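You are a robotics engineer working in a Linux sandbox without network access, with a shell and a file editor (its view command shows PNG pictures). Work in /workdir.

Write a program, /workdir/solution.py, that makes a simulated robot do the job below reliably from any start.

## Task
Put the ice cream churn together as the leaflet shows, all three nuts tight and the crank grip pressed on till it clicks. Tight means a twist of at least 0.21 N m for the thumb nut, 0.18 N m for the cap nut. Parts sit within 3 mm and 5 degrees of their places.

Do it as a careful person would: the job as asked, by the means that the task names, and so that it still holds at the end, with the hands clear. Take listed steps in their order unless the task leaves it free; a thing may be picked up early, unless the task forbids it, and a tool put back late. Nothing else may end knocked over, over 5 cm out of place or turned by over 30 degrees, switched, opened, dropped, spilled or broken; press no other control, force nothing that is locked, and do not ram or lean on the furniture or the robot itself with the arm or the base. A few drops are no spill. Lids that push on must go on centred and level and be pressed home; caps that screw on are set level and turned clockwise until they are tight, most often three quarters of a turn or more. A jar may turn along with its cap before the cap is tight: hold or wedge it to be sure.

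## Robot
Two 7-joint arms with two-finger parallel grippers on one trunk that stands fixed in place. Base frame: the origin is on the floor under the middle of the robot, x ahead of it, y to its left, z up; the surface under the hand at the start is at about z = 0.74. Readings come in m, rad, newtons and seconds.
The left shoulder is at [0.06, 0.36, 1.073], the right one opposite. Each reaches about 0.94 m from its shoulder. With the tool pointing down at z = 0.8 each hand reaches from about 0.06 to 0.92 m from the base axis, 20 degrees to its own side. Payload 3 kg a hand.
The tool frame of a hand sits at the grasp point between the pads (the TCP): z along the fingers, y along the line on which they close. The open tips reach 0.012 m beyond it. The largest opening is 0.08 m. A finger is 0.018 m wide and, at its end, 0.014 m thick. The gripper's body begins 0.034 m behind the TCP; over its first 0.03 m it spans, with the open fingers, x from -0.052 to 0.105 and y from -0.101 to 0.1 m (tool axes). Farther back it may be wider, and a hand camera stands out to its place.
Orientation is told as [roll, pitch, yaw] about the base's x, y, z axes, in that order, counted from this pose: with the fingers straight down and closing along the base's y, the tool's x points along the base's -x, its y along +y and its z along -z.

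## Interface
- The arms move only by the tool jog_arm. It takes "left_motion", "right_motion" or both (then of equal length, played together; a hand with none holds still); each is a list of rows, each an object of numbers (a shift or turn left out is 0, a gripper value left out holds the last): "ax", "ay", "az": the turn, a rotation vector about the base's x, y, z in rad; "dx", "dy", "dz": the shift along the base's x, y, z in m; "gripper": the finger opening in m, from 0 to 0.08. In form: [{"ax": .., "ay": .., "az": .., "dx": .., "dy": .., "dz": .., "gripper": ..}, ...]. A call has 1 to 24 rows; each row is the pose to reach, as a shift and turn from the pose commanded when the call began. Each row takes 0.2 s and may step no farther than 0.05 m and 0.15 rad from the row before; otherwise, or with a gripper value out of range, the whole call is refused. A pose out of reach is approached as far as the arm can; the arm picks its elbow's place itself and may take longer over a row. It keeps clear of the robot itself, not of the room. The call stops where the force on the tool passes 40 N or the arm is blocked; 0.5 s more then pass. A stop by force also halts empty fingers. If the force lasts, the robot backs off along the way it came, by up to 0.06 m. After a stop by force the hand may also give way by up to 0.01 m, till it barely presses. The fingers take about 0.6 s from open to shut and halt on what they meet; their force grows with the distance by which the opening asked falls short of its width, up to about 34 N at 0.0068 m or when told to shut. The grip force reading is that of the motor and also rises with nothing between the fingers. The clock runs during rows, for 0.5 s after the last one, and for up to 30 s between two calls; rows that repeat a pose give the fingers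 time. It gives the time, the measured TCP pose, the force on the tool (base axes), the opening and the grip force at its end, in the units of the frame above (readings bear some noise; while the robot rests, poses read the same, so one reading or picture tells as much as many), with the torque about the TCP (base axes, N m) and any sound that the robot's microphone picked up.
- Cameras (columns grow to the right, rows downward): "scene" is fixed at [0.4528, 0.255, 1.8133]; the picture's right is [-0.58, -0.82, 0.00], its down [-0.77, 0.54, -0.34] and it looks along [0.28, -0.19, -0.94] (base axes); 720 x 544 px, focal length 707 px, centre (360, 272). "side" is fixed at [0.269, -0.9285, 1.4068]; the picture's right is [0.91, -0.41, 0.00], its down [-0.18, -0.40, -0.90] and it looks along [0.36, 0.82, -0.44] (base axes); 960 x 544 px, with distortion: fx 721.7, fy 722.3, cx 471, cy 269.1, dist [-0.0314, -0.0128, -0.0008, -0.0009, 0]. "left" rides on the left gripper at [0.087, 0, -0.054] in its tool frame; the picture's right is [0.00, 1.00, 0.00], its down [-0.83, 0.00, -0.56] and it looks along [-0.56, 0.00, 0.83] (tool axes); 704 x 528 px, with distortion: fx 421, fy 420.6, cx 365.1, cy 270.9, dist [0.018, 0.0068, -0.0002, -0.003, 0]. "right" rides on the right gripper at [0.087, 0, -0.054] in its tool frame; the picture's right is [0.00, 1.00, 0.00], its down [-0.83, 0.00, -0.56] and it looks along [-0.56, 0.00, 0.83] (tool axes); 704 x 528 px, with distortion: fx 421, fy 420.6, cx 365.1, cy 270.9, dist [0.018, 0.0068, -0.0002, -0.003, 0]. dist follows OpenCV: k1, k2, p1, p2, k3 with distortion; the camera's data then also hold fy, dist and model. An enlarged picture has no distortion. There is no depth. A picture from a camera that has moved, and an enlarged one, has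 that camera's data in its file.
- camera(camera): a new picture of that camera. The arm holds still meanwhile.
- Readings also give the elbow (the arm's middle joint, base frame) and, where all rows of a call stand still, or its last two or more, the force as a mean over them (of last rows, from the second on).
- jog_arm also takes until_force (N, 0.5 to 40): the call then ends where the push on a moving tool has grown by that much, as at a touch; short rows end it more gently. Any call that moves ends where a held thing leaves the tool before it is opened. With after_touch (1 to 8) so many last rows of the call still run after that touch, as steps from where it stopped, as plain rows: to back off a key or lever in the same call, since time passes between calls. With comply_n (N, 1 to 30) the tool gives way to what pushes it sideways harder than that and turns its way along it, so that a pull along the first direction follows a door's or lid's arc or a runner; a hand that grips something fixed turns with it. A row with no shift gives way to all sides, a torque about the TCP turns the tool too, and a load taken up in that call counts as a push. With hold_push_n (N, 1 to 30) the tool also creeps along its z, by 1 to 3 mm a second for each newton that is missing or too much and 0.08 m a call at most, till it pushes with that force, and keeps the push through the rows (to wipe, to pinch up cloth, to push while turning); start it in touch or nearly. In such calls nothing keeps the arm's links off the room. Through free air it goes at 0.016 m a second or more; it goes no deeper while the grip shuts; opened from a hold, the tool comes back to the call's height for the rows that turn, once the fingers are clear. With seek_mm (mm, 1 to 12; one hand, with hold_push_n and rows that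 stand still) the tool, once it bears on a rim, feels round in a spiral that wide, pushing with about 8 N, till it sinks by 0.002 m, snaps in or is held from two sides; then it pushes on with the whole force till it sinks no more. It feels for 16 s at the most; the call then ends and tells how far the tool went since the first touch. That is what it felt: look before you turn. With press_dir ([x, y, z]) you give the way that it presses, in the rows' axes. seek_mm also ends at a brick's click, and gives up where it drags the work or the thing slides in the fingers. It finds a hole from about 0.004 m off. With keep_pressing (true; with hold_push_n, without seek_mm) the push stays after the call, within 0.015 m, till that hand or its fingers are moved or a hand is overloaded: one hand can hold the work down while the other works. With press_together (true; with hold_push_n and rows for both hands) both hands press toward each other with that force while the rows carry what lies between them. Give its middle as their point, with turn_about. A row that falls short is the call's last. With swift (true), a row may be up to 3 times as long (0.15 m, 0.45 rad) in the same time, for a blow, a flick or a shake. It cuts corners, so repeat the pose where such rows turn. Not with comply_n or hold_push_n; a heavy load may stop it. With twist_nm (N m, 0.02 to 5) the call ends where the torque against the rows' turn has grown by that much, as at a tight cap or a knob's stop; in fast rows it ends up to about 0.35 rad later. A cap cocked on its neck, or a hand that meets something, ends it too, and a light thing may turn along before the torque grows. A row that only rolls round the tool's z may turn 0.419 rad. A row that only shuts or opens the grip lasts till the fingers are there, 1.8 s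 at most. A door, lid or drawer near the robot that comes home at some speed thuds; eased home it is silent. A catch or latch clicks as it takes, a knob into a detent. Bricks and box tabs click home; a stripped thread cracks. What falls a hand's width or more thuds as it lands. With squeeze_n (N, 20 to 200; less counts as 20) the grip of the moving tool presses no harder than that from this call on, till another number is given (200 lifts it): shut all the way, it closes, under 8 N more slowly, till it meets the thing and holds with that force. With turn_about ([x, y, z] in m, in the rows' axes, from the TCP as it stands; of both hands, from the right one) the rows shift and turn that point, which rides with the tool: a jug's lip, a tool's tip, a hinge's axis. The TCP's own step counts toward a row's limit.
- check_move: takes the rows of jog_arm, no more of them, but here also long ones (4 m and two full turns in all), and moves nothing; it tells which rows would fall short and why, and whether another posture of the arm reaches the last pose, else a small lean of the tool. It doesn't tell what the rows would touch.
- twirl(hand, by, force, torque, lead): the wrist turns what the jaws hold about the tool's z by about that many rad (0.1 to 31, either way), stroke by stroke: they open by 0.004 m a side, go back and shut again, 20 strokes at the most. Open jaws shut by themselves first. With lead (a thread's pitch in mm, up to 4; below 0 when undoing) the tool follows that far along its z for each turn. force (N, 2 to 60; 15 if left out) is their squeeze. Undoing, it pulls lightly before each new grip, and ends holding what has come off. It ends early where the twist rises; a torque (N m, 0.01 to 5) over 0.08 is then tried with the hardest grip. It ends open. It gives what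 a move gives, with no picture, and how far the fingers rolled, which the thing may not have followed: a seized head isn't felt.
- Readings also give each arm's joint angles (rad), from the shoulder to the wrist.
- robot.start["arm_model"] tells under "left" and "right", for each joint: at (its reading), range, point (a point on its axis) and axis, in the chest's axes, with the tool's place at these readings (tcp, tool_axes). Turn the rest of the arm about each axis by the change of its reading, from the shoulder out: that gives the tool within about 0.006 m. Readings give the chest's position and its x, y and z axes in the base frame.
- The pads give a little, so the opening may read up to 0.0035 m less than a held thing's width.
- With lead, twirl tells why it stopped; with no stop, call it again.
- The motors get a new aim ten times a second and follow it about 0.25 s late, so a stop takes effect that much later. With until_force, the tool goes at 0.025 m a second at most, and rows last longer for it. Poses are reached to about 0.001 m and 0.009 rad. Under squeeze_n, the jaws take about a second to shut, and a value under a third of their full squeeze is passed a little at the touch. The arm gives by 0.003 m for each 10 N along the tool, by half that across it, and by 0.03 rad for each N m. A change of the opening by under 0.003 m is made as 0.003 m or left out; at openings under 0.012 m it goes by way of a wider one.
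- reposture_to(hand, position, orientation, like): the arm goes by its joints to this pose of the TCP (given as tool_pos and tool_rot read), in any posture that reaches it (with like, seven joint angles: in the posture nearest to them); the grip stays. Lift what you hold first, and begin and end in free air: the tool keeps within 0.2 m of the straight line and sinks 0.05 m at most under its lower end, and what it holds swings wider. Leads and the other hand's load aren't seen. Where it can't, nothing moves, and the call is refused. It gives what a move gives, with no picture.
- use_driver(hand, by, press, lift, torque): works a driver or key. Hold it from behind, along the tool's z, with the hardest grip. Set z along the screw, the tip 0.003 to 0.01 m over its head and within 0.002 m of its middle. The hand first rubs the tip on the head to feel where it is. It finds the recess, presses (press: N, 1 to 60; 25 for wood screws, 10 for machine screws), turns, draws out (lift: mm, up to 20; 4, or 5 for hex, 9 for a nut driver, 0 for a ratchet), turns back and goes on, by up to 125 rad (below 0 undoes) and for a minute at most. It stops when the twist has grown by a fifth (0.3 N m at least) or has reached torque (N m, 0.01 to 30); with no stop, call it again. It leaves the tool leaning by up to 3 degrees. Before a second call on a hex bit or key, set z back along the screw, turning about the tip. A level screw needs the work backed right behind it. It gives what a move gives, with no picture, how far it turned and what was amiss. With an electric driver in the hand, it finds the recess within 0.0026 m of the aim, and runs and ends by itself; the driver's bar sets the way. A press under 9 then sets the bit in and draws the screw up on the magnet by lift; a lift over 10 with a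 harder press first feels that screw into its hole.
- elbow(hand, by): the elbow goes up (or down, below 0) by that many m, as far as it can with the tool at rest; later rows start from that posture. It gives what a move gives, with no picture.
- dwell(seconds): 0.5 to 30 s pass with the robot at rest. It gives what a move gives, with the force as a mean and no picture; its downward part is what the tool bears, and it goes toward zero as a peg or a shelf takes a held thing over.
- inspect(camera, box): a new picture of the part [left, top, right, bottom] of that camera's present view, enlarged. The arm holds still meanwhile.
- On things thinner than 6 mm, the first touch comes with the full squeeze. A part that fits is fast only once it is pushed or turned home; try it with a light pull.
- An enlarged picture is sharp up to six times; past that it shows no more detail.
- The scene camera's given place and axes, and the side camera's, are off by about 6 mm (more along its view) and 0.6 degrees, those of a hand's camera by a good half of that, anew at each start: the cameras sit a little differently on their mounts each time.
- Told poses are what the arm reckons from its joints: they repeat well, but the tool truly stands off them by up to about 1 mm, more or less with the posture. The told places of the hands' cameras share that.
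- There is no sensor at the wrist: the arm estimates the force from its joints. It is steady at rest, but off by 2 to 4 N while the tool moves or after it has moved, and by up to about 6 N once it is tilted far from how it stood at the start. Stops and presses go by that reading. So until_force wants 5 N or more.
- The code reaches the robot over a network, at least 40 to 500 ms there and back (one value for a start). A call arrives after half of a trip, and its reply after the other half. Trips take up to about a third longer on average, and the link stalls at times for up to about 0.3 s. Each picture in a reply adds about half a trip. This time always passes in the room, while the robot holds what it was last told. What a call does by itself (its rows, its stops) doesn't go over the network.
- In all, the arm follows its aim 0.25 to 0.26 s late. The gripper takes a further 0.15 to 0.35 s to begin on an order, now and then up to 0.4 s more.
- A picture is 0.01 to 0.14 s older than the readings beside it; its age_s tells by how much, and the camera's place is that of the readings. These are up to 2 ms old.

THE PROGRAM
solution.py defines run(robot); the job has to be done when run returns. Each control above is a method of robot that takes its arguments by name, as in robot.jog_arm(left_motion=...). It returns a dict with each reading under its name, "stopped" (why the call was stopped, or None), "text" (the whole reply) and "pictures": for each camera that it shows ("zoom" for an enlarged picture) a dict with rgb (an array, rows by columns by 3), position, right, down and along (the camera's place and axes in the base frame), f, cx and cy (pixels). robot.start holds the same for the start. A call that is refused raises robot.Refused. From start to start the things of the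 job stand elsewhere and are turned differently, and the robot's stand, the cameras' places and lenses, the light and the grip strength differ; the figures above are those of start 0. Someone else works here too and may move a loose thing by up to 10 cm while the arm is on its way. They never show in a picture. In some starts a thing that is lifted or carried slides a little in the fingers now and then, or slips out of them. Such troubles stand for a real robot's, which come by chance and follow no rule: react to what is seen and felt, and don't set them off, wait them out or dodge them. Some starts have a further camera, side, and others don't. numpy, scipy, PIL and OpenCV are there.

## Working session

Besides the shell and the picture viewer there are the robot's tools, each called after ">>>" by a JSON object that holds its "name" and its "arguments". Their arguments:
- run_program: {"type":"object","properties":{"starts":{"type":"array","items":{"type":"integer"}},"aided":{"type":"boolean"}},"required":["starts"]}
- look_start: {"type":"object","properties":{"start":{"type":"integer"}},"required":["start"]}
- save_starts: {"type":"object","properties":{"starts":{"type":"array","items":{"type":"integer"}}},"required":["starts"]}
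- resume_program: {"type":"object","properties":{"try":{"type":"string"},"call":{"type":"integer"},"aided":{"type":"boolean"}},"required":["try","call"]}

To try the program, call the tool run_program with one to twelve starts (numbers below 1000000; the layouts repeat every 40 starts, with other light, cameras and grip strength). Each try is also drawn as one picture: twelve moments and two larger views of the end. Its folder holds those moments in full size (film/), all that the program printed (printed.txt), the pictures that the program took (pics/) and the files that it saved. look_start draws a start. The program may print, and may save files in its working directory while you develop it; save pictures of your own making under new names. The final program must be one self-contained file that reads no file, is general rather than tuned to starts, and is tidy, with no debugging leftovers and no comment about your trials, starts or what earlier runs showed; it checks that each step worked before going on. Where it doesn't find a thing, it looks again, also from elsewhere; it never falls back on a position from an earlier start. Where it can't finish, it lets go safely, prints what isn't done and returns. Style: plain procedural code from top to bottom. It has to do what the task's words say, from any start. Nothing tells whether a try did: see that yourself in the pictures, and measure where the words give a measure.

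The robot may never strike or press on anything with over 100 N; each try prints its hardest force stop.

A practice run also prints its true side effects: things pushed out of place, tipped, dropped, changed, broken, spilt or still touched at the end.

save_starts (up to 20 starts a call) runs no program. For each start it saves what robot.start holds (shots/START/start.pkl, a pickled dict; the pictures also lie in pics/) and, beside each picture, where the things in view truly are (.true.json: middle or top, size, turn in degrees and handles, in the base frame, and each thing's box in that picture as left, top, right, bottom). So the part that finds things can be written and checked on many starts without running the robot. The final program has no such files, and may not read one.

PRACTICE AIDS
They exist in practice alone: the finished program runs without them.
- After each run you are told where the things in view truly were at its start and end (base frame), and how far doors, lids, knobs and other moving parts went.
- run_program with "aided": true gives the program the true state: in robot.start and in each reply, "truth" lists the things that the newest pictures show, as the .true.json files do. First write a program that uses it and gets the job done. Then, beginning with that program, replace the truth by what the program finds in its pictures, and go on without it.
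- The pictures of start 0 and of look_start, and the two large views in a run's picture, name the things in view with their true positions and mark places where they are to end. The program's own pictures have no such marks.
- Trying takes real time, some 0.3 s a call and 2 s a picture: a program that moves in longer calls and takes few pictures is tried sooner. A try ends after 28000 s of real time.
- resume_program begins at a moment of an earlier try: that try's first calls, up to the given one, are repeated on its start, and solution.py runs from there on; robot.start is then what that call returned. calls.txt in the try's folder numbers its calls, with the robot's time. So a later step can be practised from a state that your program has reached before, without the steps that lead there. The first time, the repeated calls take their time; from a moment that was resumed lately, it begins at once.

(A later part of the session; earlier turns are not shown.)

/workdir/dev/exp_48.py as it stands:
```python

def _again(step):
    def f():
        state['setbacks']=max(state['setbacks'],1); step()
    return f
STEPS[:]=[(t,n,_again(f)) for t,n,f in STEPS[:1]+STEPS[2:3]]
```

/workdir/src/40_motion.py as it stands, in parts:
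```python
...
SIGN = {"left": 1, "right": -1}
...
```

```bash
cd /workdir; cat runs/042_start48/printed.txt | grep -v " near \| find " | cut -c1-200
```

```text
Traceback (most recent call last):
  File "solution.py", line 1776, in run
    step()
    ~~~~^^
  File "solution.py", line 1860, in f
    state['setbacks']=max(state['setbacks'],1); step()
                                                ~~~~^^
  File "solution.py", line 1431, in find_parts
    if not survey(list(LOOKS)):
           ~~~~~~^^^^^^^^^^^^^
  File "solution.py", line 774, in survey
    calibrate(hand)
    ~~~~~~~~~^^^^^^
  File "solution.py", line 743, in calibrate
    picture = dict(look(hand, apply(tool(hand), np.vstack(OPEN_PADS["lines"]))), camera=MOUNT, blockers=[])
                   ~~~~^^^^^^^^^^^^^^^^^^^^^^^^^^^^^^^^^^^^^^^^^^^^^^^^^^^^^^^^
  File "solution.py", line 712, in look
    lens = state["robot"].start["pictures"][hand]
           ~~~~~~~~~~~~~~~~~~~~~~~~~~~~~~~~^^^^^^
KeyError: 'left'
Traceback (most recent call last):
  File "solution.py", line 1776, in run
    step()
    ~~~~^^
  File "solution.py", line 1860, in f
    state['setbacks']=max(state['setbacks'],1); step()
                                                ~~~~^^
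  File "solution.py", line 1431, in find_parts
    if not survey(list(LOOKS)):
           ~~~~~~^^^^^^^^^^^^^
  File "solution.py", line 774, in survey
    calibrate(hand)
    ~~~~~~~~~^^^^^^
  File "solution.py", line 743, in calibrate
    picture = dict(look(hand, apply(tool(hand), np.vstack(OPEN_PADS["lines"]))), camera=MOUNT, blockers=[])
                   ~~~~^^^^^^^^^^^^^^^^^^^^^^^^^^^^^^^^^^^^^^^^^^^^^^^^^^^^^^^^
  File "solution.py", line 712, in look
    lens = state["robot"].start["pictures"][hand]
           ~~~~~~~~~~~~~~~~~~~~~~~~~~~~~~~~^^^^^^
KeyError: 'left'
Traceback (most recent call last):
  File "solution.py", line 1776, in run
    step()
    ~~~~^^
  File "solution.py", line 1860, in f
    state['setbacks']=max(state['setbacks'],1); step()
                                                ~~~~^^
  File "solution.py", line 1431, in find_parts
    if not survey(list(LOOKS)):
           ~~~~~~^^^^^^^^^^^^^
  File "solution.py", line 774, in survey
    calibrate(hand)
    ~~~~~~~~~^^^^^^
  File "solution.py", line 743, in calibrate
    picture = dict(look(hand, apply(tool(hand), np.vstack(OPEN_PADS["lines"]))), camera=MOUNT, blockers=[])
                   ~~~~^^^^^^^^^^^^^^^^^^^^^^^^^^^^^^^^^^^^^^^^^^^^^^^^^^^^^^^^
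  File "solution.py", line 712, in look
    lens = state["robot"].start["pictures"][hand]
           ~~~~~~~~~~~~~~~~~~~~~~~~~~~~~~~~^^^^^^
KeyError: 'left'
Traceback (most recent call last):
  File "solution.py", line 1776, in run
    step()
    ~~~~^^
  File "solution.py", line 1860, in f
    state['setbacks']=max(state['setbacks'],1); step()
                                                ~~~~^^
  File "solution.py", line 1431, in find_parts
    if not survey(list(LOOKS)):
           ~~~~~~^^^^^^^^^^^^^
  File "solution.py", line 774, in survey
    calibrate(hand)
    ~~~~~~~~~^^^^^^
  File "solution.py", line 743, in calibrate
    picture = dict(look(hand, apply(tool(hand), np.vstack(OPEN_PADS["lines"]))), camera=MOUNT, blockers=[])
                   ~~~~^^^^^^^^^^^^^^^^^^^^^^^^^^^^^^^^^^^^^^^^^^^^^^^^^^^^^^^^
  File "solution.py", line 712, in look
    lens = state["robot"].start["pictures"][hand]
           ~~~~~~~~~~~~~~~~~~~~~~~~~~~~~~~~^^^^^^
KeyError: 'left'
Traceback (most recent call last):
  File "solution.py", line 1776, in run
    step()
    ~~~~^^
  File "solution.py", line 1860, in f
    state['setbacks']=max(state['setbacks'],1); step()
                                                ~~~~^^
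  File "solution.py", line 1431, in find_parts
    if not survey(list(LOOKS)):
           ~~~~~~^^^^^^^^^^^^^
  File "solution.py", line 774, in survey
    calibrate(hand)
    ~~~~~~~~~^^^^^^
  File "solution.py", line 743, in calibrate
    picture = dict(look(hand, apply(tool(hand), np.vstack(OPEN_PADS["lines"]))), camera=MOUNT, blockers=[])
                   ~~~~^^^^^^^^^^^^^^^^^^^^^^^^^^^^^^^^^^^^^^^^^^^^^^^^^^^^^^^^
  File "solution.py", line 712, in look
    lens = state["robot"].start["pictures"][hand]
           ~~~~~~~~~~~~~~~~~~~~~~~~~~~~~~~~^^^^^^
KeyError: 'left'
                                                                                                                                                                                                        
END 0 seated
                                                                                                                                                                                                        
```

```bash
cd /workdir; cat > dev/resumed.py <<'EOF'

_run3=run
def run(robot):
    robot.start['pictures']={h:robot.camera(camera=h)['pictures'][h] for h in SIGN}
    _run3(robot)
EOF
dev/mk dev/exp_48.py dev/resumed.py
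```

```text
1867 solution.py
```

>>> {"name": "resume_program", "arguments": {"try": "027_start48", "call": 21, "aided": true}}

```text
start 48: the program ran to its end; ended at 476 s after 184 calls; force stops 0; side effects: none; picture: runs/043_start48/film.png
truly, at the start (base frame, m): churn tub middle [0.766, 0.131, 0.821], turned -87.0 degrees; churn canister middle [0.655, 0.331, 0.79], turned -100.0 degrees; dasher middle [0.834, 0.325, 0.82], turned -108.0 degrees; canister lid middle [0.762, 0.493, 0.753], turned -124.0 degrees; churn bridge middle [0.676, -0.043, 0.746], turned -3.0 degrees; churn crank middle [0.883, -0.095, 0.758], turned -95.0 degrees; thumb nut middle [0.679, -0.115, 0.747], turned -104.0 degrees; thumb nut middle [0.604, -0.143, 0.747], turned -114.0 degrees; cap nut middle [0.822, -0.081, 0.75], turned -82.0 degrees; crank grip middle [0.662, -0.194, 0.763], turned -64.0 degrees
truly, at the end (base frame, m): churn tub middle [0.766, 0.131, 0.821], turned -87.0 degrees; churn canister middle [0.767, 0.131, 0.804], turned -4.0 degrees; dasher middle [0.834, 0.325, 0.82], turned -108.0 degrees; canister lid middle [0.762, 0.493, 0.753], turned -124.0 degrees; churn bridge middle [0.676, -0.043, 0.746], turned -3.0 degrees; churn crank middle [0.883, -0.095, 0.758], turned -95.0 degrees; thumb nut middle [0.679, -0.115, 0.747], turned -104.0 degrees; thumb nut middle [0.604, -0.143, 0.747], turned -114.0 degrees; cap nut middle [0.822, -0.081, 0.75], turned -82.0 degrees; crank grip middle [0.662, -0.194, 0.763], turned -64.0 degrees; jar lid middle [0.676, -0.705, 0.76], turned -90.0 degrees
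54.0 y167.9 t0.0] off=(-0.4 0.5 -0.0)  ERR(-0.5 0.1 -0.0)
The churn is put together.
                                                                                                                                                                                                                                                                                                                                                                                                                                                                                                                                                                                                                                                                                                                                                                                                                                                                                                                                                                                                                                                                                                                                                                                                                                                
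END 1 seated
```

```bash
cd /workdir; cat runs/043_start48/printed.txt | grep -v " near \| find " | cut -c1-200 | head -60
```

```text
2 t55 calibrate left 0.75 
7 t93 calibrate right 0.68 
10 t98 close bridge 0.81 [674.9 -42.5 740.0 y176.4 t0.0] off=(-1.3 0.8 -0.0) all=0.81 0.81  ERR(-1.1 0.5 -0.0) -0.6
14 t105 close canister 0.82 [641.2 361.1 784.9 y-147.4 t90.0] off=(53.5 -83.0 -0.0) all=0.59 0.51 0.81 0.82 0.82 0.53  ERR(28.2 -41.9 62.9)
17 t111 close lid 0.78 [761.9 492.4 740.0 y0.0 t0.0] off=(-0.6 0.6 -0.0) all=0.78 0.78  ERR(-0.1 -0.6 -0.0)
20 t115 close dasher 0.73 [835.0 324.4 744.0 y72.4 t0.0] off=(-1.2 1.0 0.0) all=0.73 0.73  ERR(1.0 -0.6 -0.0) 0.4
24 t125 close crank 0.80 [883.5 -68.6 740.0 y-95.1 t0.0] off=(1.0 0.4 -0.0) all=0.80 0.80 0.56 0.34  ERR(-1.8 0.5 -0.0) -0.1
27 t131 close first nut 0.87 [679.3 -114.0 740.0 y-14.2 t0.0] off=(-0.0 -0.3 0.0) all=0.87 0.87 0.63  ERR(0.3 1.0 0.0) -0.2
30 t136 close second nut 0.86 [604.1 -142.2 740.0 y34.1 t0.0] off=(-0.3 -0.1 -0.0) all=0.86 0.86 0.50 0.60 0.43  ERR(0.1 0.8 0.0) -1.9
33 t141 close cap nut 0.84 [822.0 -80.6 740.0 y8.0 t0.0] off=(1.6 1.3 0.0) all=0.84 0.84  ERR(-0.0 0.4 -0.0) -0.0
36 t146 close grip 0.87 [661.8 -193.9 740.0 y-0.0 t0.0] off=(-0.2 0.3 0.0) all=0.87 0.87 0.46 0.38  ERR(-0.2 0.1 -0.0)
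36 t146 == seat the canister 
40 t155 close tub 0.60 [766.7 130.3 740.0 y-86.9 t0.0] off=(-2.8 1.2 0.0) all=0.60  ERR(0.7 -0.7 0.0) 0.1
40 t155 plan move canister inf None None 
40 t155 plan move canister inf None None 
40 t155 plan move canister inf None None 
40 t155 plan move canister inf None None 
55 t194 close canister 0.55 [597.0 451.9 784.9 y16.1 t90.0] off=(-30.6 96.9 -0.0) all=0.54 0.54 0.54 0.55 0.54 0.54  ERR(-14.0 48.9 61.9)
55 t194 plan move canister 0.63 left [660.0 460.0 740.0 y16.1 t0.0]  ERR(49.0 57.0 17.0)
59 t206 close canister 0.71 [596.7 451.5 784.9 y-163.9 t90.0] off=(-0.2 -0.3 0.0) all=0.71 0.71 0.62 0.61 0.61 0.71  ERR(-14.3 48.5 61.9)
63 t216 pick canister 0.0000 [596.7 451.5 784.9 y-163.9 t90.0] hand=left cost=0.15 lean=0.93 x=0.0437  ERR(-14.3 48.5 61.9)
Setback while trying to seat the canister: the fingers did not get hold of the canister
65 t219 == seat the canister 
73 t236 close canister 0.56 [620.1 377.1 784.9 y-172.1 t90.0] off=(13.6 -98.6 -0.0) all=0.56 0.48 0.48 0.56 0.54 0.48  ERR(7.1 -49.9 62.9)
76 t243 close tub 0.60 [766.8 130.3 740.0 y-86.8 t0.0] off=(0.1 0.0 0.0) all=0.60  ERR(0.8 -0.7 0.0) 0.2
76 t243 plan move canister 0.87 left [660.0 380.0 740.0 y-172.1 t0.0]  ERR(47.0 -47.0 18.0)
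80 t253 close canister 0.86 [619.7 377.5 784.9 y-172.2 t90.0] off=(-0.4 0.4 -0.0) all=0.86 0.68 0.86 0.68 0.86 0.68  ERR(6.7 -49.5 62.9)
84 t263 pick canister 0.0043 [619.7 377.5 784.9 y-172.2 t90.0] hand=left cost=0.25 lean=0.93 x=0.0437  ERR(6.7 -49.5 62.9)
87 t269 held canister 0.27 [657.4 382.5 791.5 y-172.4 t2.3] off=(-1.2 0.4 -1.7) turn=(-15.8 -36.4 11.1)  ERR(1.4 -18.5 23.5)
95 t283 close canister 0.14 [670.9 378.7 740.0 y-171.7 t0.0] off=(10.9 -1.9 0.0) all=0.14  ERR(35.9 -27.3 0.0)
100 t296 close canister 0.95 [635.7 406.3 740.0 y-0.0 t0.0] off=(-0.6 1.9 -0.0) all=0.95 0.95  ERR(0.7 0.3 -0.0)
103 t302 close canister 0.77 [635.1 405.5 740.0 y-0.0 t0.0] off=(-0.6 -0.7 -0.0) all=0.77 0.77 0.35 0.27 0.30 0.35  ERR(0.1 -0.5 -0.0)
109 t315 pick canister 0.0039 [635.1 405.5 740.0 y-0.0 t0.0] hand=left cost=-0.35 lean=0.0000 x=0.0000  ERR(0.1 -0.5 -0.0)
  [stop] 111 stopped in row 12 (left hand): the held thing left the tool; the commanded pose is now the measured one
  [text] 111 heard: thud
Setback while trying to seat the canister: the canister slipped out of the fingers
  EVENT the canister slipped out of the fingers left [681.3 236.7 1039.0 y143.3 t0.3] right [470.2 -420.3 1030.0 y179.9 t0.2] tub [766.8 130.3 740.0 y-86.8 t0.0]
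111 t320 == seat the canister 
  EVENT truth canister [0.643, 0.41, 0.785] yaw -157.0 tilt 90 [0.734, 0.836]
116 t330 close canister 0.61 [663.3 364.0 784.9 y-157.4 t90.0] off=(38.3 -91.6 -0.0) all=0.60 0.53 0.54 0.61 0.53 0.53  ERR(20.3 -46.0 50.9)
119 t338 close tub 0.58 [766.8 130.6 740.0 y-87.0 t0.0] off=(0.0 0.3 0.0) all=0.58  ERR(0.8 -0.4 0.0) -0.0
119 t338 plan move canister inf None None 
119 t338 plan move canister inf None None 
119 t338 plan move canister inf None None 
119 t338 plan move canister inf None None 
134 t377 close canister 0.62 [648.9 360.4 784.9 y-174.5 t90.0] off=(0.0 0.0 0.0) all=0.62 0.55 0.56 0.62 0.56 0.56  ERR(5.9 -49.6 49.9)
134 t377 plan move canister 0.72 left [660.0 360.0 740.0 y-174.5 t0.0]  ERR(17.0 -50.0 5.0)
138 t389 close canister 0.90 [647.8 360.4 784.9 y5.5 t90.0] off=(-1.1 -0.0 -0.0) all=0.90 0.74 0.90 0.74 0.90 0.74  ERR(4.8 -49.6 49.9)
141 t395 close canister 0.91 [648.5 360.9 784.9 y5.7 t90.0] off=(0.7 0.5 -0.0) all=0.91 0.76 0.91 0.76 0.91 0.76  ERR(5.5 -49.1 49.9)
147 t407 pick canister 0.0043 [648.5 360.9 784.9 y5.7 t90.0] hand=left cost=0.15 lean=0.93 x=0.0437  ERR(5.5 -49.1 49.9)
151 t417 held canister 0.68 [657.7 357.8 789.9 y-174.2 t2.1] off=(-0.5 -0.1 -0.9) turn=(16.5 -27.7 -11.6)  ERR(-0.3 -1.2 1.9)
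159 t430 close canister 0.84 [659.3 360.0 740.0 y-174.8 t0.0] off=(-0.9 0.2 -0.0) all=0.84 0.84 0.39 0.44 0.42 0.42  ERR(-0.7 -0.0 -0.0)
165 t442 pick canister 0.0037 [659.3 360.0 740.0 y-174.8 t0.0] hand=left cost=-0.46 lean=0.0000 x=0.0378  ERR(-0.7 -0.0 -0.0)
169 t449 held canister 0.74 [766.7 128.3 859.1 y168.1 t0.9] off=(-0.1 -0.8 -0.3) turn=(6.2 -14.3 0.6)  ERR(0.7 -0.7 0.1)
170 t449 track tub 0.57 [766.2 130.3 740.0 y-87.0 t0.0] off=(-0.6 -0.3 0.0)  ERR(0.2 -0.7 0.0) 0.0
178 t469 slide canister [767.0 130.5 754.2 y167.9 t0.1] short=0.0003 force=(-1.4 0.3 -3.7)  ERR(1.0 1.5 -104.8)
181 t472 confirm canister 0.88 [766.5 131.1 754.0 y167.9 t0.0] off=(-0.4 0.5 -0.0)  ERR(-0.5 0.1 -0.0)
The churn is put together.
                                                                                                                                                                                                        
END 1 seated
```

```bash
cd /workdir; wc -l src/*; cat dev/mk; ls dev runs | head -120
```

```text
   61 src/10_geometry.py
  130 src/20_shapes.py
  167 src/30_fit.py
  145 src/35_find.py
  199 src/40_motion.py
  219 src/50_look.py
  268 src/60_plan.py
  202 src/70_handle.py
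  339 src/80_steps.py
   62 src/90_run.py
 1792 total
#!/bin/bash
# dev/mk [extra.py]: builds solution.py with the logging; dev/mk final: without
cd /workdir
if [ "$1" = final ]; then cat src/*.py | grep -v '#D$' > solution.py
else cat src/*.py dev/rec.py "$@" > solution.py; fi
python3 -c "compile(open('/workdir/solution.py').read(),'s','exec')" && wc -l solution.py
dev:
base0.py
data.py
drop.py
ds.py
ed.py
exp_48.py
exp_can.py
exp_play.py
fast.py
forced.py
k2.py
kin.py
mk
mont.py
ov.py
pr
rec.py
resumed.py
straight.py
sv.pkl
t_lying.py
test_close.py
test_find.py
test_mc.py
test_plan.py
test_topple.py
tune.py
viz.py

runs:
002_start0
004_start0
005_start0
006_start0
007_start0
008_start12
009_start12
010_start12
011_start12
012_start12
013_start12
014_start12
015_start12
016_start12
017_start0
017_start1
017_start10
017_start11
017_start2
017_start3
017_start4
017_start5
017_start6
017_start7
017_start8
017_start9
018_start1
018_start2
018_start3
018_start5
018_start7
018_start9
019_start12
019_start5
020_start12
021_start11
021_start12
021_start4
022_start1
022_start11
022_start12
022_start2
022_start4
022_start5
023_start0
023_start10
023_start13
023_start14
023_start15
023_start16
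023_start3
023_start5
023_start6
023_start7
023_start8
023_start9
024_start1
024_start11
024_start13
024_start14
024_start16
024_start17
024_start2
024_start20
024_start3
024_start5
024_start6
024_start7
025_start0
025_start10
025_start12
025_start15
025_start18
025_start19
025_start21
025_start22
025_start3
025_start4
025_start8
025_start9
026_start12
026_start13
026_start16
026_start17
026_start2
026_start21
026_start3
026_start7
027_start40
```

```bash
cd /workdir; cat src/10_geometry.py src/20_shapes.py
```

```text
"""Puts the ice cream churn together as its leaflet shows.

The left arm assembles. The right arm brings over what the left cannot reach
and holds the crank while the cap nut is tightened. Parts are found by fitting
the edges of their known shapes to the pictures of the hand cameras.
"""
import itertools

import cv2
import numpy as np
from scipy.spatial import ConvexHull, cKDTree
from scipy.spatial.transform import Rotation

# ---------------------------------------------------------------- frames

TABLE = 0.74
DOWN = np.diag([-1.0, 1.0, -1.0, 1.0])
inv = np.linalg.inv
norm = np.linalg.norm


def frame(position=(0, 0, 0), turn=(0, 0, 0)):
    pose = np.eye(4)
    pose[:3, :3] = Rotation.from_rotvec(turn).as_matrix()
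    pose[:3, 3] = position
    return pose


def upright(x, y, z, yaw=0.0):
    return frame((x, y, z), (0, 0, yaw))


def apply(pose, points):
    return np.asarray(points, float) @ pose[:3, :3].T + pose[:3, 3]


def turn_of(pose):
    return Rotation.from_matrix(pose[:3, :3]).as_rotvec()


def yaw_of(pose):
    return np.arctan2(pose[1, 0], pose[0, 0])


def roll_of(pose):
    return np.arctan2(pose[2, 1], pose[2, 2])


def shifted(pose, dx=0.0, dy=0.0, dz=0.0):
    return frame((dx, dy, dz)) @ pose


def turned_about(point, angle):
    """The motion that turns things round the upright axis through this point."""
    return upright(*point, angle) @ frame(-point)


def wrap(angle, period=2 * np.pi):
    return (angle + period / 2) % period - period / 2


# ---------------------------------------------------------------- shapes of the parts (given in mm)
# A part's frame has its origin under its middle, z up and x along its length.


def loop(corners, z):
    corners = np.vstack([corners, corners[:1]])
    return np.c_[corners, np.full(len(corners), z)] / 1000


def circle(radius, z, x=0.0, sides=36, lobes=0.0):
    angles = np.arange(sides) * 2 * np.pi / sides
    radii = radius + lobes * np.cos(6 * angles)
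    return loop(np.c_[x + radii * np.cos(angles), radii * np.sin(angles)], z)


def oblong(half_x, half_y, z, x=0.0, cut=0.01):
    half = np.array([(half_x, cut - half_y), (half_x, half_y - cut), (half_x - cut, half_y), (cut - half_x, half_y)])
    return loop(np.vstack([half, -half]) + (x, 0), z)


def turned(profile, x=0.0, sides=24):
    return [circle(radius, z, x, sides) for radius, z in profile]


def spaced(lines, count):
    """So many points, evenly spread along the lines, with their tangents."""
    starts = np.vstack([line[:-1] for line in lines])
    spans = np.vstack([np.diff(line, axis=0) for line in lines])
    lengths = norm(spans, axis=1) + 1e-9
    ends = np.cumsum(lengths)
    along = (np.arange(count) + 0.5) * ends[-1] / count
    index = np.searchsorted(ends, along)
    tangents = spans[index] / lengths[index, None]
    return starts[index] + spans[index] - tangents * (ends[index] - along)[:, None], tangents


def solid(rings):
    corners = np.vstack(rings)
    return corners, np.unique(ConvexHull(corners).equations.round(7), axis=0)


def shape(bodies=(), lines=(), masks=()):
    """bodies are convex stacks of rings that show their outline, masks only hide, lines are further edges."""
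    rings = []
    for body in (*bodies, *masks):
        for low, high in zip(body, body[1:]):
            count = int(abs(high[0, 2] - low[0, 2]) / 0.008) + 2
            rings += [low + (high - low) * share for share in np.linspace(0, 1, count)]
    length = sum(norm(np.diff(ring, axis=0), axis=1).sum() for ring in rings)
    return dict(solids=[solid(body) for body in bodies], masks=[solid(body) for body in masks],
                lines=list(lines), cloud=spaced(rings, int(length / 0.004) + 1)[0] if rings else None)


STUD_X = 0.096
PIN_X = 0.0547


def crank_plate(z):
    head, end = circle(13.8, z, 0, 12)[3:10], circle(10.9, z, 54.5, 12)[[9, 10, 11, 0, 1, 2, 3]]
    return np.vstack([head, end, head[:1]])


def tub_shape():
    bodies = [turned([(78, 0), (86, 96.8)], sides=48)]
    for x in (-96, 96):
        bodies += [[oblong(12, 12, z, x, 1) for z in (59, 136)], turned([(3, 136), (3, 160), (2, 162)], x, 12)]
    return shape(bodies, [circle(86, 96.8, sides=48), circle(76, 96.8, sides=48)])


def dasher_shape(foot, sides=()):
    bodies = [turned([(7, foot), (7, 132)]), [oblong(4.3, 4.3, z) for z in (132, 141)],
              turned([(3, 141), (3, 151), (2, 153)], sides=12)]
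    for side in sides:
        bodies.append([oblong(4.2, 2.5, z, side * 33.8) for z in (20, 81)])
        bodies += [[oblong(12, 2.5, z + up, side * 18.5) for up in (0, 8.5)] for z in (20, 46.2, 72.5)]
    return shape(bodies, [circle(7, 132), oblong(4.3, 4.3, 141)], [turned([(5, 0), (5, foot)], sides=12)])


THUMB_NUT = shape(masks=[[circle(12.5, z, lobes=0.95) for z in (4.3, 15)], turned([(8, 0), (8, 4.3)])],
                  lines=[circle(13.1, 14.7, lobes=0.95), circle(13.1, 4.3, lobes=0.95), circle(3.35, 15, lobes=0.25),
                         circle(8, 0), circle(3.35, 0, lobes=0.25)])
CAP_NUT = [circle(8.5, 0), circle(12.8, 0.6, lobes=0.95), circle(12.8, 17.2, lobes=0.95), circle(8, 20.2), circle(3, 21)]
CRANK_PLATE = [crank_plate(0), crank_plate(11.5)]
CRANK_PIN = turned([(4, 11.5), (4, 34.6), (2.9, 37)], 54.7, 12)
CANISTER_WALL = turned([(44.9, 0), (44.9, 100)], sides=48)
BRIDGE_HOLES = shape(lines=[circle(8.2, 12), circle(3.75, 12, -96), circle(3.75, 12, 96)])
SHAPES = {
    "tub": tub_shape(),
    "canister": shape(masks=[CANISTER_WALL], lines=[circle(44.9, 100, sides=48), circle(42.4, 100, sides=48)]),
    "dasher": dasher_shape(19, (-1, 1)),
    "stand": shape([turned([(40, 0), (40, 21), (8, 21)], sides=36)], [circle(40, 21)]),
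    "lid": shape([turned([(47, 6.6), (47, 10.1)], sides=48), turned([(15.7, 10.1), (15.7, 25)])],
                 [circle(15.7, 25), circle(7.6, 25)]),
    "bridge": shape([[oblong(112, 16, z, cut=6) for z in (0.5, 12)]], [oblong(112, 16, 12, cut=6)] + BRIDGE_HOLES["lines"]),
    "first nut": THUMB_NUT,
    "second nut": THUMB_NUT,
    "crank": shape([CRANK_PLATE, CRANK_PIN], [crank_plate(11.5), oblong(4.75, 4.75, 11.5), oblong(4.75, 4.75, 0)]),
    "cap nut": shape([CAP_NUT], CAP_NUT[1:3] + [circle(3.3, 0)]),
    "grip": shape([turned([(10.4, 0), (10.4, 16)]), turned([(9.8, 8), (12.9, 30.5), (12, 41.6), (9.6, 44.5), (6.5, 46)])]),
}
FULL_CANISTER = shape([CANISTER_WALL], SHAPES["canister"]["lines"] + CANISTER_WALL[:1])
COLLAR = dict(THUMB_NUT, lines=[circle(8, 0)])
# The details that tell which way round a toppled part lies.
TELLTALES = {"canister": shape(masks=[CANISTER_WALL], lines=[circle(42.4, 100, sides=48)]), "first nut": COLLAR,
             "second nut": COLLAR, "crank": shape([CRANK_PIN], masks=[CRANK_PLATE]),
             "cap nut": shape(masks=[CAP_NUT], lines=[circle(3.3, 0)])}
SHAFT = dasher_shape(110)
STUD = shape([turned([(3, 148), (3, 160), (2, 162)], sides=12)], [circle(2, 162)])

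PAD_EDGES = np.array([[(5.9, 40, 11.7), (5.9, 50.3, 11.7)], [(8.5, 40, -5), (8.5, 49.3, -5)],
                      [(-8.5, 40, -5), (-8.5, 48, -5)], [(-8.5, 40, -5), (-8.5, 40, 1)],
                      [(8.5, 49.3, -5), (8.5, 49.3, 9)], [(8.5, 48, -5), (-8.5, 48, -5)],
                      [(8.5, 54, -5), (8.5, 54, 9)]]) / 1000
OPEN_PADS = shape(lines=[edge * (1, side, 1) for edge in PAD_EDGES for side in (-1, 1)])


def hand_boxes(opening):
    """Lower and upper corners, in the tool's frame, of the fingers (first four), body, camera and wrist."""
    inner = 500 * opening
    finger = np.array([[(-9, inner, -5), (9, inner + 14, 12)], [(-11, inner + 8, -34), (11, inner + 27, -5)]])
    rest = np.array([[(-23, -102, -100), (23, 102, -34)], [(-30, -65, -100), (30, 65, -50)],
                     [(-53, -28, -100), (-30, 28, -45)], [(23, -17, -90), (94, 17, -34)], [(94, -17, -90), (108, 17, -46)],
                     [(-37, -100, -155), (37, 100, -100)], [(-48, -48, -260), (48, 48, -100)]])
    return np.sort(np.vstack([finger, finger * (1, -1, 1), rest]), axis=1) / 1000


def box_corners(boxes):
    return np.array([[(box[i, 0], box[j, 1], box[k, 2]) for i, j, k in np.ndindex(2, 2, 2)] for box in boxes])
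```

```bash
cd /workdir; cat src/30_fit.py src/35_find.py
```

```text
# ---------------------------------------------------------------- fitting shapes to pictures

MOUNT = frame((0.0866, 0, -0.0535)) @ frame(turn=(0, -0.5966, 0)) @ frame(turn=(0, 0, np.pi / 2))


def prepare(shot, camera):
    """A picture with its camera's pose, its colour gradients and a field of edge directions."""
    rgb = cv2.GaussianBlur(shot["rgb"].astype(np.float32), (0, 0), 1.0)
    level = cv2.GaussianBlur(rgb, (0, 0), 4.0) + 12
    sharp = rgb - 0.7 * cv2.GaussianBlur(rgb, (0, 0), 3.0)
    gradients = []
    for order in ((1, 0), (0, 1)):
        gradient = cv2.Sobel(sharp, cv2.CV_32F, *order, scale=1 / 8) / level
        grey = gradient.mean(2, keepdims=True)
        gradients.append(np.dstack([grey, 1.5 * (gradient - grey)]))
    gx, gy = gradients
    xx, yy, xy = (gx * gx).sum(2), (gy * gy).sum(2), (gx * gy).sum(2)
    tensor = np.dstack([xx - yy, 2 * xy, xx + yy])
    field = tensor[..., :2] / (tensor[..., 2:] + 0.012 ** 2)
    return dict(rgb=rgb, tensor=tensor, field={0: field}, camera=camera, blockers=[],
                f=shot["f"], centre=np.array([shot["cx"], shot["cy"]]))


def pixels(picture, points):
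    """Where points, given in the camera's frame, show in its picture."""
    return picture["centre"] + picture["f"] * points[..., :2] / np.maximum(points[..., 2:], 1e-3)


def project(picture, points):
    return pixels(picture, apply(inv(picture["camera"]), points))


def sample(image, places):
    """The image's values at a table of places."""
    places = places.astype(np.float32)
    return np.concatenate([cv2.remap(image, places[first:first + 30000], None, cv2.INTER_LINEAR)
                           for first in range(0, len(places), 30000)])


def hidden(points, eye, solids):
    """Which points one of the convex solids hides from the eye."""
    covered = np.zeros(len(points), bool)
    for _, planes in solids:
        here = points @ planes[:, :3].T + planes[:, 3] + 0.0002
        there = planes[:, :3] @ eye + planes[:, 3] + 0.0002
        crossing = here / (here - there + 1e-12)
        covered |= np.where(here > there, crossing, 0).max(1).clip(0) < np.where(here > there, 1, crossing).min(1)
    return covered


def edges(shape, pose, picture, count=300):
    """Points and tangents, in the shape's frame, along the edges that the picture should show, and their share."""
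    to_camera = inv(picture["camera"]) @ pose
    lines = list(shape["lines"])
    for corners, _ in shape["solids"]:
        order = cv2.convexHull(pixels(picture, apply(to_camera, corners)).astype(np.float32), returnPoints=False)
        lines.append(corners[np.r_[order.ravel(), order[0]]])
    points, tangents = spaced(lines, count)
    seen = ~hidden(points, inv(to_camera)[:3, 3], shape["solids"] + shape["masks"])
    facing = seen.sum()
    for solids, place in picture["blockers"]:
        seen &= ~hidden(apply(inv(place) @ pose, points), apply(inv(place), picture["camera"][:3, 3]), solids)
    place = pixels(picture, apply(to_camera, points))
    seen &= ((place > 3) & (place < np.array(picture["rgb"].shape[1::-1]) - 4)).all(1)
    return points[seen], tangents[seen], seen.sum() / max(facing, 1)


def places_and_normals(picture, points, tangents):
    place = pixels(picture, points)
    way = pixels(picture, points + 1e-4 * tangents) - place
    way /= norm(way, axis=-1, keepdims=True) + 1e-9
    return place, way[..., ::-1] * (1, -1)


def agreement(image, normals):
    """How strongly edges, read from a tensor or a field, run across the given normals."""
    return image[..., 0] * (normals[..., 0] ** 2 - normals[..., 1] ** 2) + image[..., 1] * 2 * normals.prod(-1)


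def offsets(spans, steps):
    """A grid of small motions, as poses, over shifts and turns of up to the given spans."""
    axes = [np.arange(-(span // step), span // step + 1) * step for span, step in zip(spans, steps)]
    grid = np.stack(np.meshgrid(*axes, indexing="ij"), -1).reshape(-1, 6)
    poses = np.tile(np.eye(4), (len(grid), 1, 1))
    poses[:, :3, :3] = Rotation.from_rotvec(grid[:, 3:]).as_matrix()
    poses[:, :3, 3] = grid[:, :3]
    return poses


def search(shape, pose, picture, candidates, step):
    """The merit of each candidate pose, all of them close to the given one."""
    points, tangents, share = edges(shape, pose, picture, 200)
    if len(points) < 12:
        return np.zeros(len(candidates))
    blur = 0.5 * step * picture["f"] / norm(pose[:3, 3] - picture["camera"][:3, 3])
    blur = round(2 * max(blur, 0.8)) / 2
    fields = picture["field"]
    if blur not in fields:
        fields[blur] = cv2.GaussianBlur(fields[0], (0, 0), blur) * np.hypot(1, blur / 1.2)
    merits = []
    for to_camera in np.array_split(inv(picture["camera"]) @ candidates, len(candidates) // 2000 + 1):
        turns = to_camera[:, :3, :3].transpose(0, 2, 1)
        place, normals = places_and_normals(picture, points @ turns + to_camera[:, None, :3, 3], tangents @ turns)
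        merits.append(agreement(sample(fields[blur], place), normals).clip(-0.3, 1).mean(1))
    return share * np.concatenate(merits)


def nearest_edges(shape, pose, picture, window):
    """For each edge point: how far off the picture's edge lies (m), its strength and its lever on the pose."""
    points, tangents, _ = edges(shape, pose, picture, 500)
    if len(points) < 12:
        return np.zeros(0), np.zeros(0), np.zeros((0, 6))
    to_camera = inv(picture["camera"]) @ pose
    seen = apply(to_camera, points)
    place, normals = places_and_normals(picture, seen, tangents @ to_camera[:3, :3].T)
    pixel = seen[:, 2] / picture["f"]
    reach = max(window / np.median(pixel), 1.5)
    steps = np.arange(-np.ceil(1.6 * reach) - 1, np.ceil(1.6 * reach) + 2)
    tensor = sample(picture["tensor"], place[:, None] + steps[:, None] * normals[:, None])
    power = agreement(tensor, normals[:, None]).clip(0)
    size = np.sqrt(power)
    peaks = (size[:, 1:-1] >= size[:, :-2]) & (size[:, 1:-1] > size[:, 2:])
    strength = peaks * (power / (tensor[..., 2] + 0.012 ** 2))[:, 1:-1]
    best = (strength * size[:, 1:-1] ** 0.5 * np.exp(-(steps[1:-1] / reach) ** 2)).argmax(1)
    rows = np.arange(len(points))
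    before, top, after = (size[rows, best + k] for k in range(3))
    miss = (steps[best + 1] + 0.5 * (after - before) / np.maximum(2 * top - before - after, 1e-9)) * pixel
    push = np.c_[normals, -(normals * seen[:, :2]).sum(1) / seen[:, 2]] @ to_camera[:3, :3]
    return miss, strength[rows, best], np.c_[push, np.cross(points, push)]


def refine(shape, pose, picture, spread, basis=None, window=0.0015):
    """Moves a pose until the shape's edges lie on those of the picture; gives it with a score from 0 to 1.

    spread is the pose's uncertainty in shift and turn, along the axes of basis (default: its own).
    """
    basis = pose if basis is None else basis
    inner, spread, motion = inv(basis) @ pose, np.maximum(spread, 1e-7), np.zeros(6)
    for scale in (1, 0.7, 0.5, 0.35, 0.25, 0.25):
        pose = basis @ frame(motion[:3], motion[3:]) @ inner
        miss, strength, lever = nearest_edges(shape, pose, picture, window * scale)
        if len(miss) < 12:
            return pose, 0.0
        push = lever[:, :3] @ inner[:3, :3].T
        lever = np.c_[push, lever[:, 3:] @ inner[:3, :3].T + np.cross(inner[:3, 3], push)] * spread
        change = np.zeros(6)
        for _ in range(4):
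            left = miss - lever @ change
            weight = strength / (1 + (left / (0.5 * window * scale)) ** 2) ** 2 / (0.4 * window) ** 2
            change = np.linalg.solve((lever.T * weight) @ lever + np.eye(6), (lever.T * weight) @ miss - motion / spread)
        motion = motion + change * spread
    slack = max(0.3 * window, 1.2 * norm(pose[:3, 3] - picture["camera"][:3, 3]) / picture["f"])
    score = np.mean(strength * np.exp(-((miss - lever @ change) / slack) ** 2))
    return basis @ frame(motion[:3], motion[3:]) @ inner, score


def fit(shape, guess, picture, spans, step=0.001, basis=None, spread=None):
    """Searches round a guess, as far as the spans of shift and turn along the axes of basis, and refines the best."""
    basis = guess if basis is None else basis
    points = apply(inv(basis) @ guess, edges(shape, guess, picture)[0])
    levers = [max(norm(np.cross(axis, points), axis=1).max(initial=0), 0.004) for axis in np.eye(3)]
    motions = offsets(spans, [step] * 3 + [1.2 * step / lever for lever in levers])
    best = basis @ motions[search(shape, guess, picture, basis @ motions @ inv(basis) @ guess, step).argmax()]
    spread = np.maximum(np.multiply(spans, 0.5), (0.0003, 0.0003, 0.0003, 0, 0, 0)) if spread is None else spread
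    return refine(shape, best @ inv(basis) @ guess, picture, spread, best, max(0.0015, 1.5 * step))


# ---------------------------------------------------------------- finding parts on the table

def spots(radius, z, count=6):
    return circle(radius, z, sides=count)[:-1]


def points_mm(*points):
    return np.array(points) / 1000


# For each part: its colour, points on it that show this colour, the turn after which it looks the same
# (0 if it is round) and the step in which its turn is tried. Larger parts come first.
LOOKS = {
    "tub": ("red", points_mm(*[(x, y, 134) for x in (-102, -90, 90, 102) for y in (-7, 7)]), 180, 5),
    "bridge": ("red", points_mm(*[(x, y, 12) for x in (-104, -55, -20, 20, 55, 104) for y in (-9, 9)]), 180, 3),
    "canister": ("steel", spots(36, 100, 10), 0, 1),
    "lid": ("cream", spots(38, 10, 10), 0, 1),
    "dasher": ("cream", points_mm(*[(x, 0, 79) for x in (-33, 33, -24, -15, 15, 24)]), 180, 12),
    "crank": ("red", points_mm((-9, 0, 11), (10, 8, 11), (10, -8, 11), (28, 0, 11), (42, 7, 11), (42, -7, 11)), 360, 8),
    "first nut": ("brass", spots(8, 14), 60, 20),
    "second nut": ("brass", spots(8, 14), 60, 20),
    "cap nut": ("black", spots(8, 18), 60, 20),
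    "grip": ("brown", np.vstack([spots(7, 42, 4), spots(5, 15, 4)]), 0, 1),
}
# The angles, in degrees about its x, by which a part that has fallen may lie rolled over.
ROLLS = {"canister": [90, -90], "dasher": [90], "first nut": [90, 180], "second nut": [90, 180], "crank": [90, -90],
         "cap nut": [90, 180], "grip": [87]}
PROPPED_ROLLS = {"dasher": [79, 103]}
DASHER_FOOT = 0.004


def resting(name, roll):
    """A part's pose on the table at the origin, rolled over by this angle."""
    if not roll:
        return upright(0, 0, TABLE + (DASHER_FOOT if name == "dasher" else 0))
    pose = frame(turn=(roll, 0, 0))
    points = apply(pose, SHAPES[name]["cloud"])
    return shifted(pose, 0, -(points[:, 1].min() + points[:, 1].max()) / 2, TABLE - points[:, 2].min())


def nearest_roll(name, pose):
    return min(np.radians([0] + ROLLS.get(name, [])), key=lambda roll: abs(wrap(roll - roll_of(pose))))


def likely_rolls(name):
    """The rolls with which a part may rest now: after a setback it may have toppled."""
    return np.radians([0] + (ROLLS.get(name, []) + PROPPED_ROLLS.get(name, []) if state["setbacks"] else []))


def toppled(pose):
    return pose[2, 2] < 0.5


def footprint(name, pose, count):
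    """So many points on the table round the part at this pose."""
    points = apply(pose, SHAPES[name]["cloud"])[:, :2]
    return spaced([loop(1000 * points[ConvexHull(points).vertices], 1000 * TABLE)], count)[0]


def outline(name, pose):
    return FULL_CANISTER if name == "canister" and toppled(pose) else SHAPES[name]


def colour_mask(picture, colour):
    """Where the picture has this colour, judged against the wood of the table, which fills most of it."""
    logs = np.log(picture["rgb"] + 6)
    tint = np.dstack([logs.mean(2), logs[..., 0] - logs[..., 1], logs[..., 1] - logs[..., 2]])
    light, red, yellow = np.moveaxis(tint - np.median(tint[60:350:4, ::4].reshape(-1, 3), axis=0), 2, 0)
    mask = {"wood": (abs(red) < 0.1) & (abs(yellow) < 0.1),
            "red": red > 0.22,
            "steel": (red < -0.09) & (yellow < -0.2),
            "cream": (red < -0.06) & (yellow < -0.06) & (light > -0.9),
            "brass": (yellow > 0.18) & (red < 0.25),
            "black": (light < -0.3) & (red < -0.05) & (yellow < -0.12),
            "brown": (light < -0.4) & (red > -0.1) & (red < 0.25)}[colour]
    return cv2.dilate(mask.astype(np.float32), np.ones((3, 3)))


def seen_past(picture, *left_out):
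    """The picture, told that the fingers and all known things but these may hide what is looked for."""
    blockers = [(SHAPES[name]["solids"] + SHAPES[name]["masks"], pose)
                for name, pose in things.items() if name not in left_out]
    return dict(picture, blockers=picture["blockers"] + blockers)


def middle_of(name, pose):
    return apply(pose, SHAPES[name]["cloud"]).mean(0)


def locate(name, guess, picture, span=0.006, turn=0.1):
    """Fits a part at rest to a picture, from a guess that may be off by span and turn."""
    spans, basis, view = np.array([span, span, 0, 0, 0, turn if LOOKS[name][2] else 0]), guess, seen_past(picture, name)
    if toppled(guess):
        spans[5], basis = turn, upright(*middle_of(name, guess), yaw_of(guess))
    spread = spans / 2
    if toppled(guess) and name in ("dasher", "crank"):
        spread[2:5] = 0.001, 0.03, 0.05
    pose, score = fit(outline(name, guess), guess, view, spans, max(span / 8, 0.001), basis, spread)
    if toppled(pose) and name in TELLTALES and len(edges(TELLTALES[name], pose, view)[0]) > 60:
        score += 0.4 * (refine(TELLTALES[name], pose, view, [0.0003] * 3 + [0] * 3)[1] - 0.55)
    return pose, score


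def find(name, picture, roll, near=None):
    """Searches the table in a picture, or only near a spot, for a part that rests with this roll; gives a pose and a score."""
    colour, keys, period, turn_step = LOOKS[name]
    view, rest = seen_past(picture, name), resting(name, roll)
    mask, wood = colour_mask(picture, colour), colour_mask(picture, "wood")
    keys, around = apply(rest, keys), footprint(name, rest, 16)
    around[:, :2] *= 1.05 + 0.008 / norm(around[:, :2], axis=1, keepdims=True)
    farthest, least_wood = 1.0, 0.45
    if abs(rest[2, 2]) < 0.5:
        period, turn_step = 360, np.degrees(0.006 / norm(around[:, :2], axis=1).max())
        if name == "canister":
            keys, period, farthest, least_wood = points_mm(*[(0, y, 820) for y in (-8, 8, -24, 24)]), 180, 0.88, 0.3
    x, y = np.meshgrid(np.arange(0.52, farthest, 0.004), np.arange(-0.42, 0.68, 0.004))
    grid = np.c_[x.ravel(), y.ravel(), np.zeros(x.size)]
    grid = grid[np.hypot(grid[:, 0], abs(grid[:, 1]) - 0.36) < 0.975]
    if near is not None:
        grid = grid[norm(grid[:, :2] - near[:2], axis=1) < 0.04]
    for spot in state["empty spots"]:
        grid = grid[norm(grid[:, :2] - spot, axis=1) > 0.015]
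    tried = []
    for yaw in np.radians(np.arange(0, max(period, 1), turn_step)):
        places, turn = grid, upright(0, 0, 0, yaw)
        for image, points, least in ((mask, keys[:2], 0.4), (mask, keys, 0.72), (wood, around, least_wood)):
            if len(places):
                places = places[sample(image, project(picture, places[:, None] + apply(turn, points))).mean(1) > least]
        for solids, pose in view["blockers"]:
            middles = apply(inv(pose), places + apply(turn, keys).mean(0))
            places = places[~hidden(middles, apply(inv(pose), picture["camera"][:3, 3]), solids)]
        tiles = np.floor(places[:, :2] / 0.04) @ (1, 100)
        for tile in np.unique(tiles):
            candidates = np.tile(turn @ rest, (np.sum(tiles == tile), 1, 1))
            candidates[:, :3, 3] += places[tiles == tile]
            merit = search(outline(name, rest), candidates[len(candidates) // 2], view, candidates, 0.004)
            tried.append((merit.max(), candidates[merit.argmax()]))
    tried.sort(key=lambda entry: -entry[0])
    fits = [locate(name, pose, picture, 0.005, np.radians(turn_step)) for _, pose in tried[:8]]
    fits = [(pose, score * edges(outline(name, pose), pose, view)[2]) for pose, score in fits]
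    return best_fit(fits)


def best_fit(fits):
    return max(fits, key=lambda entry: entry[1], default=(None, 0.0))
```

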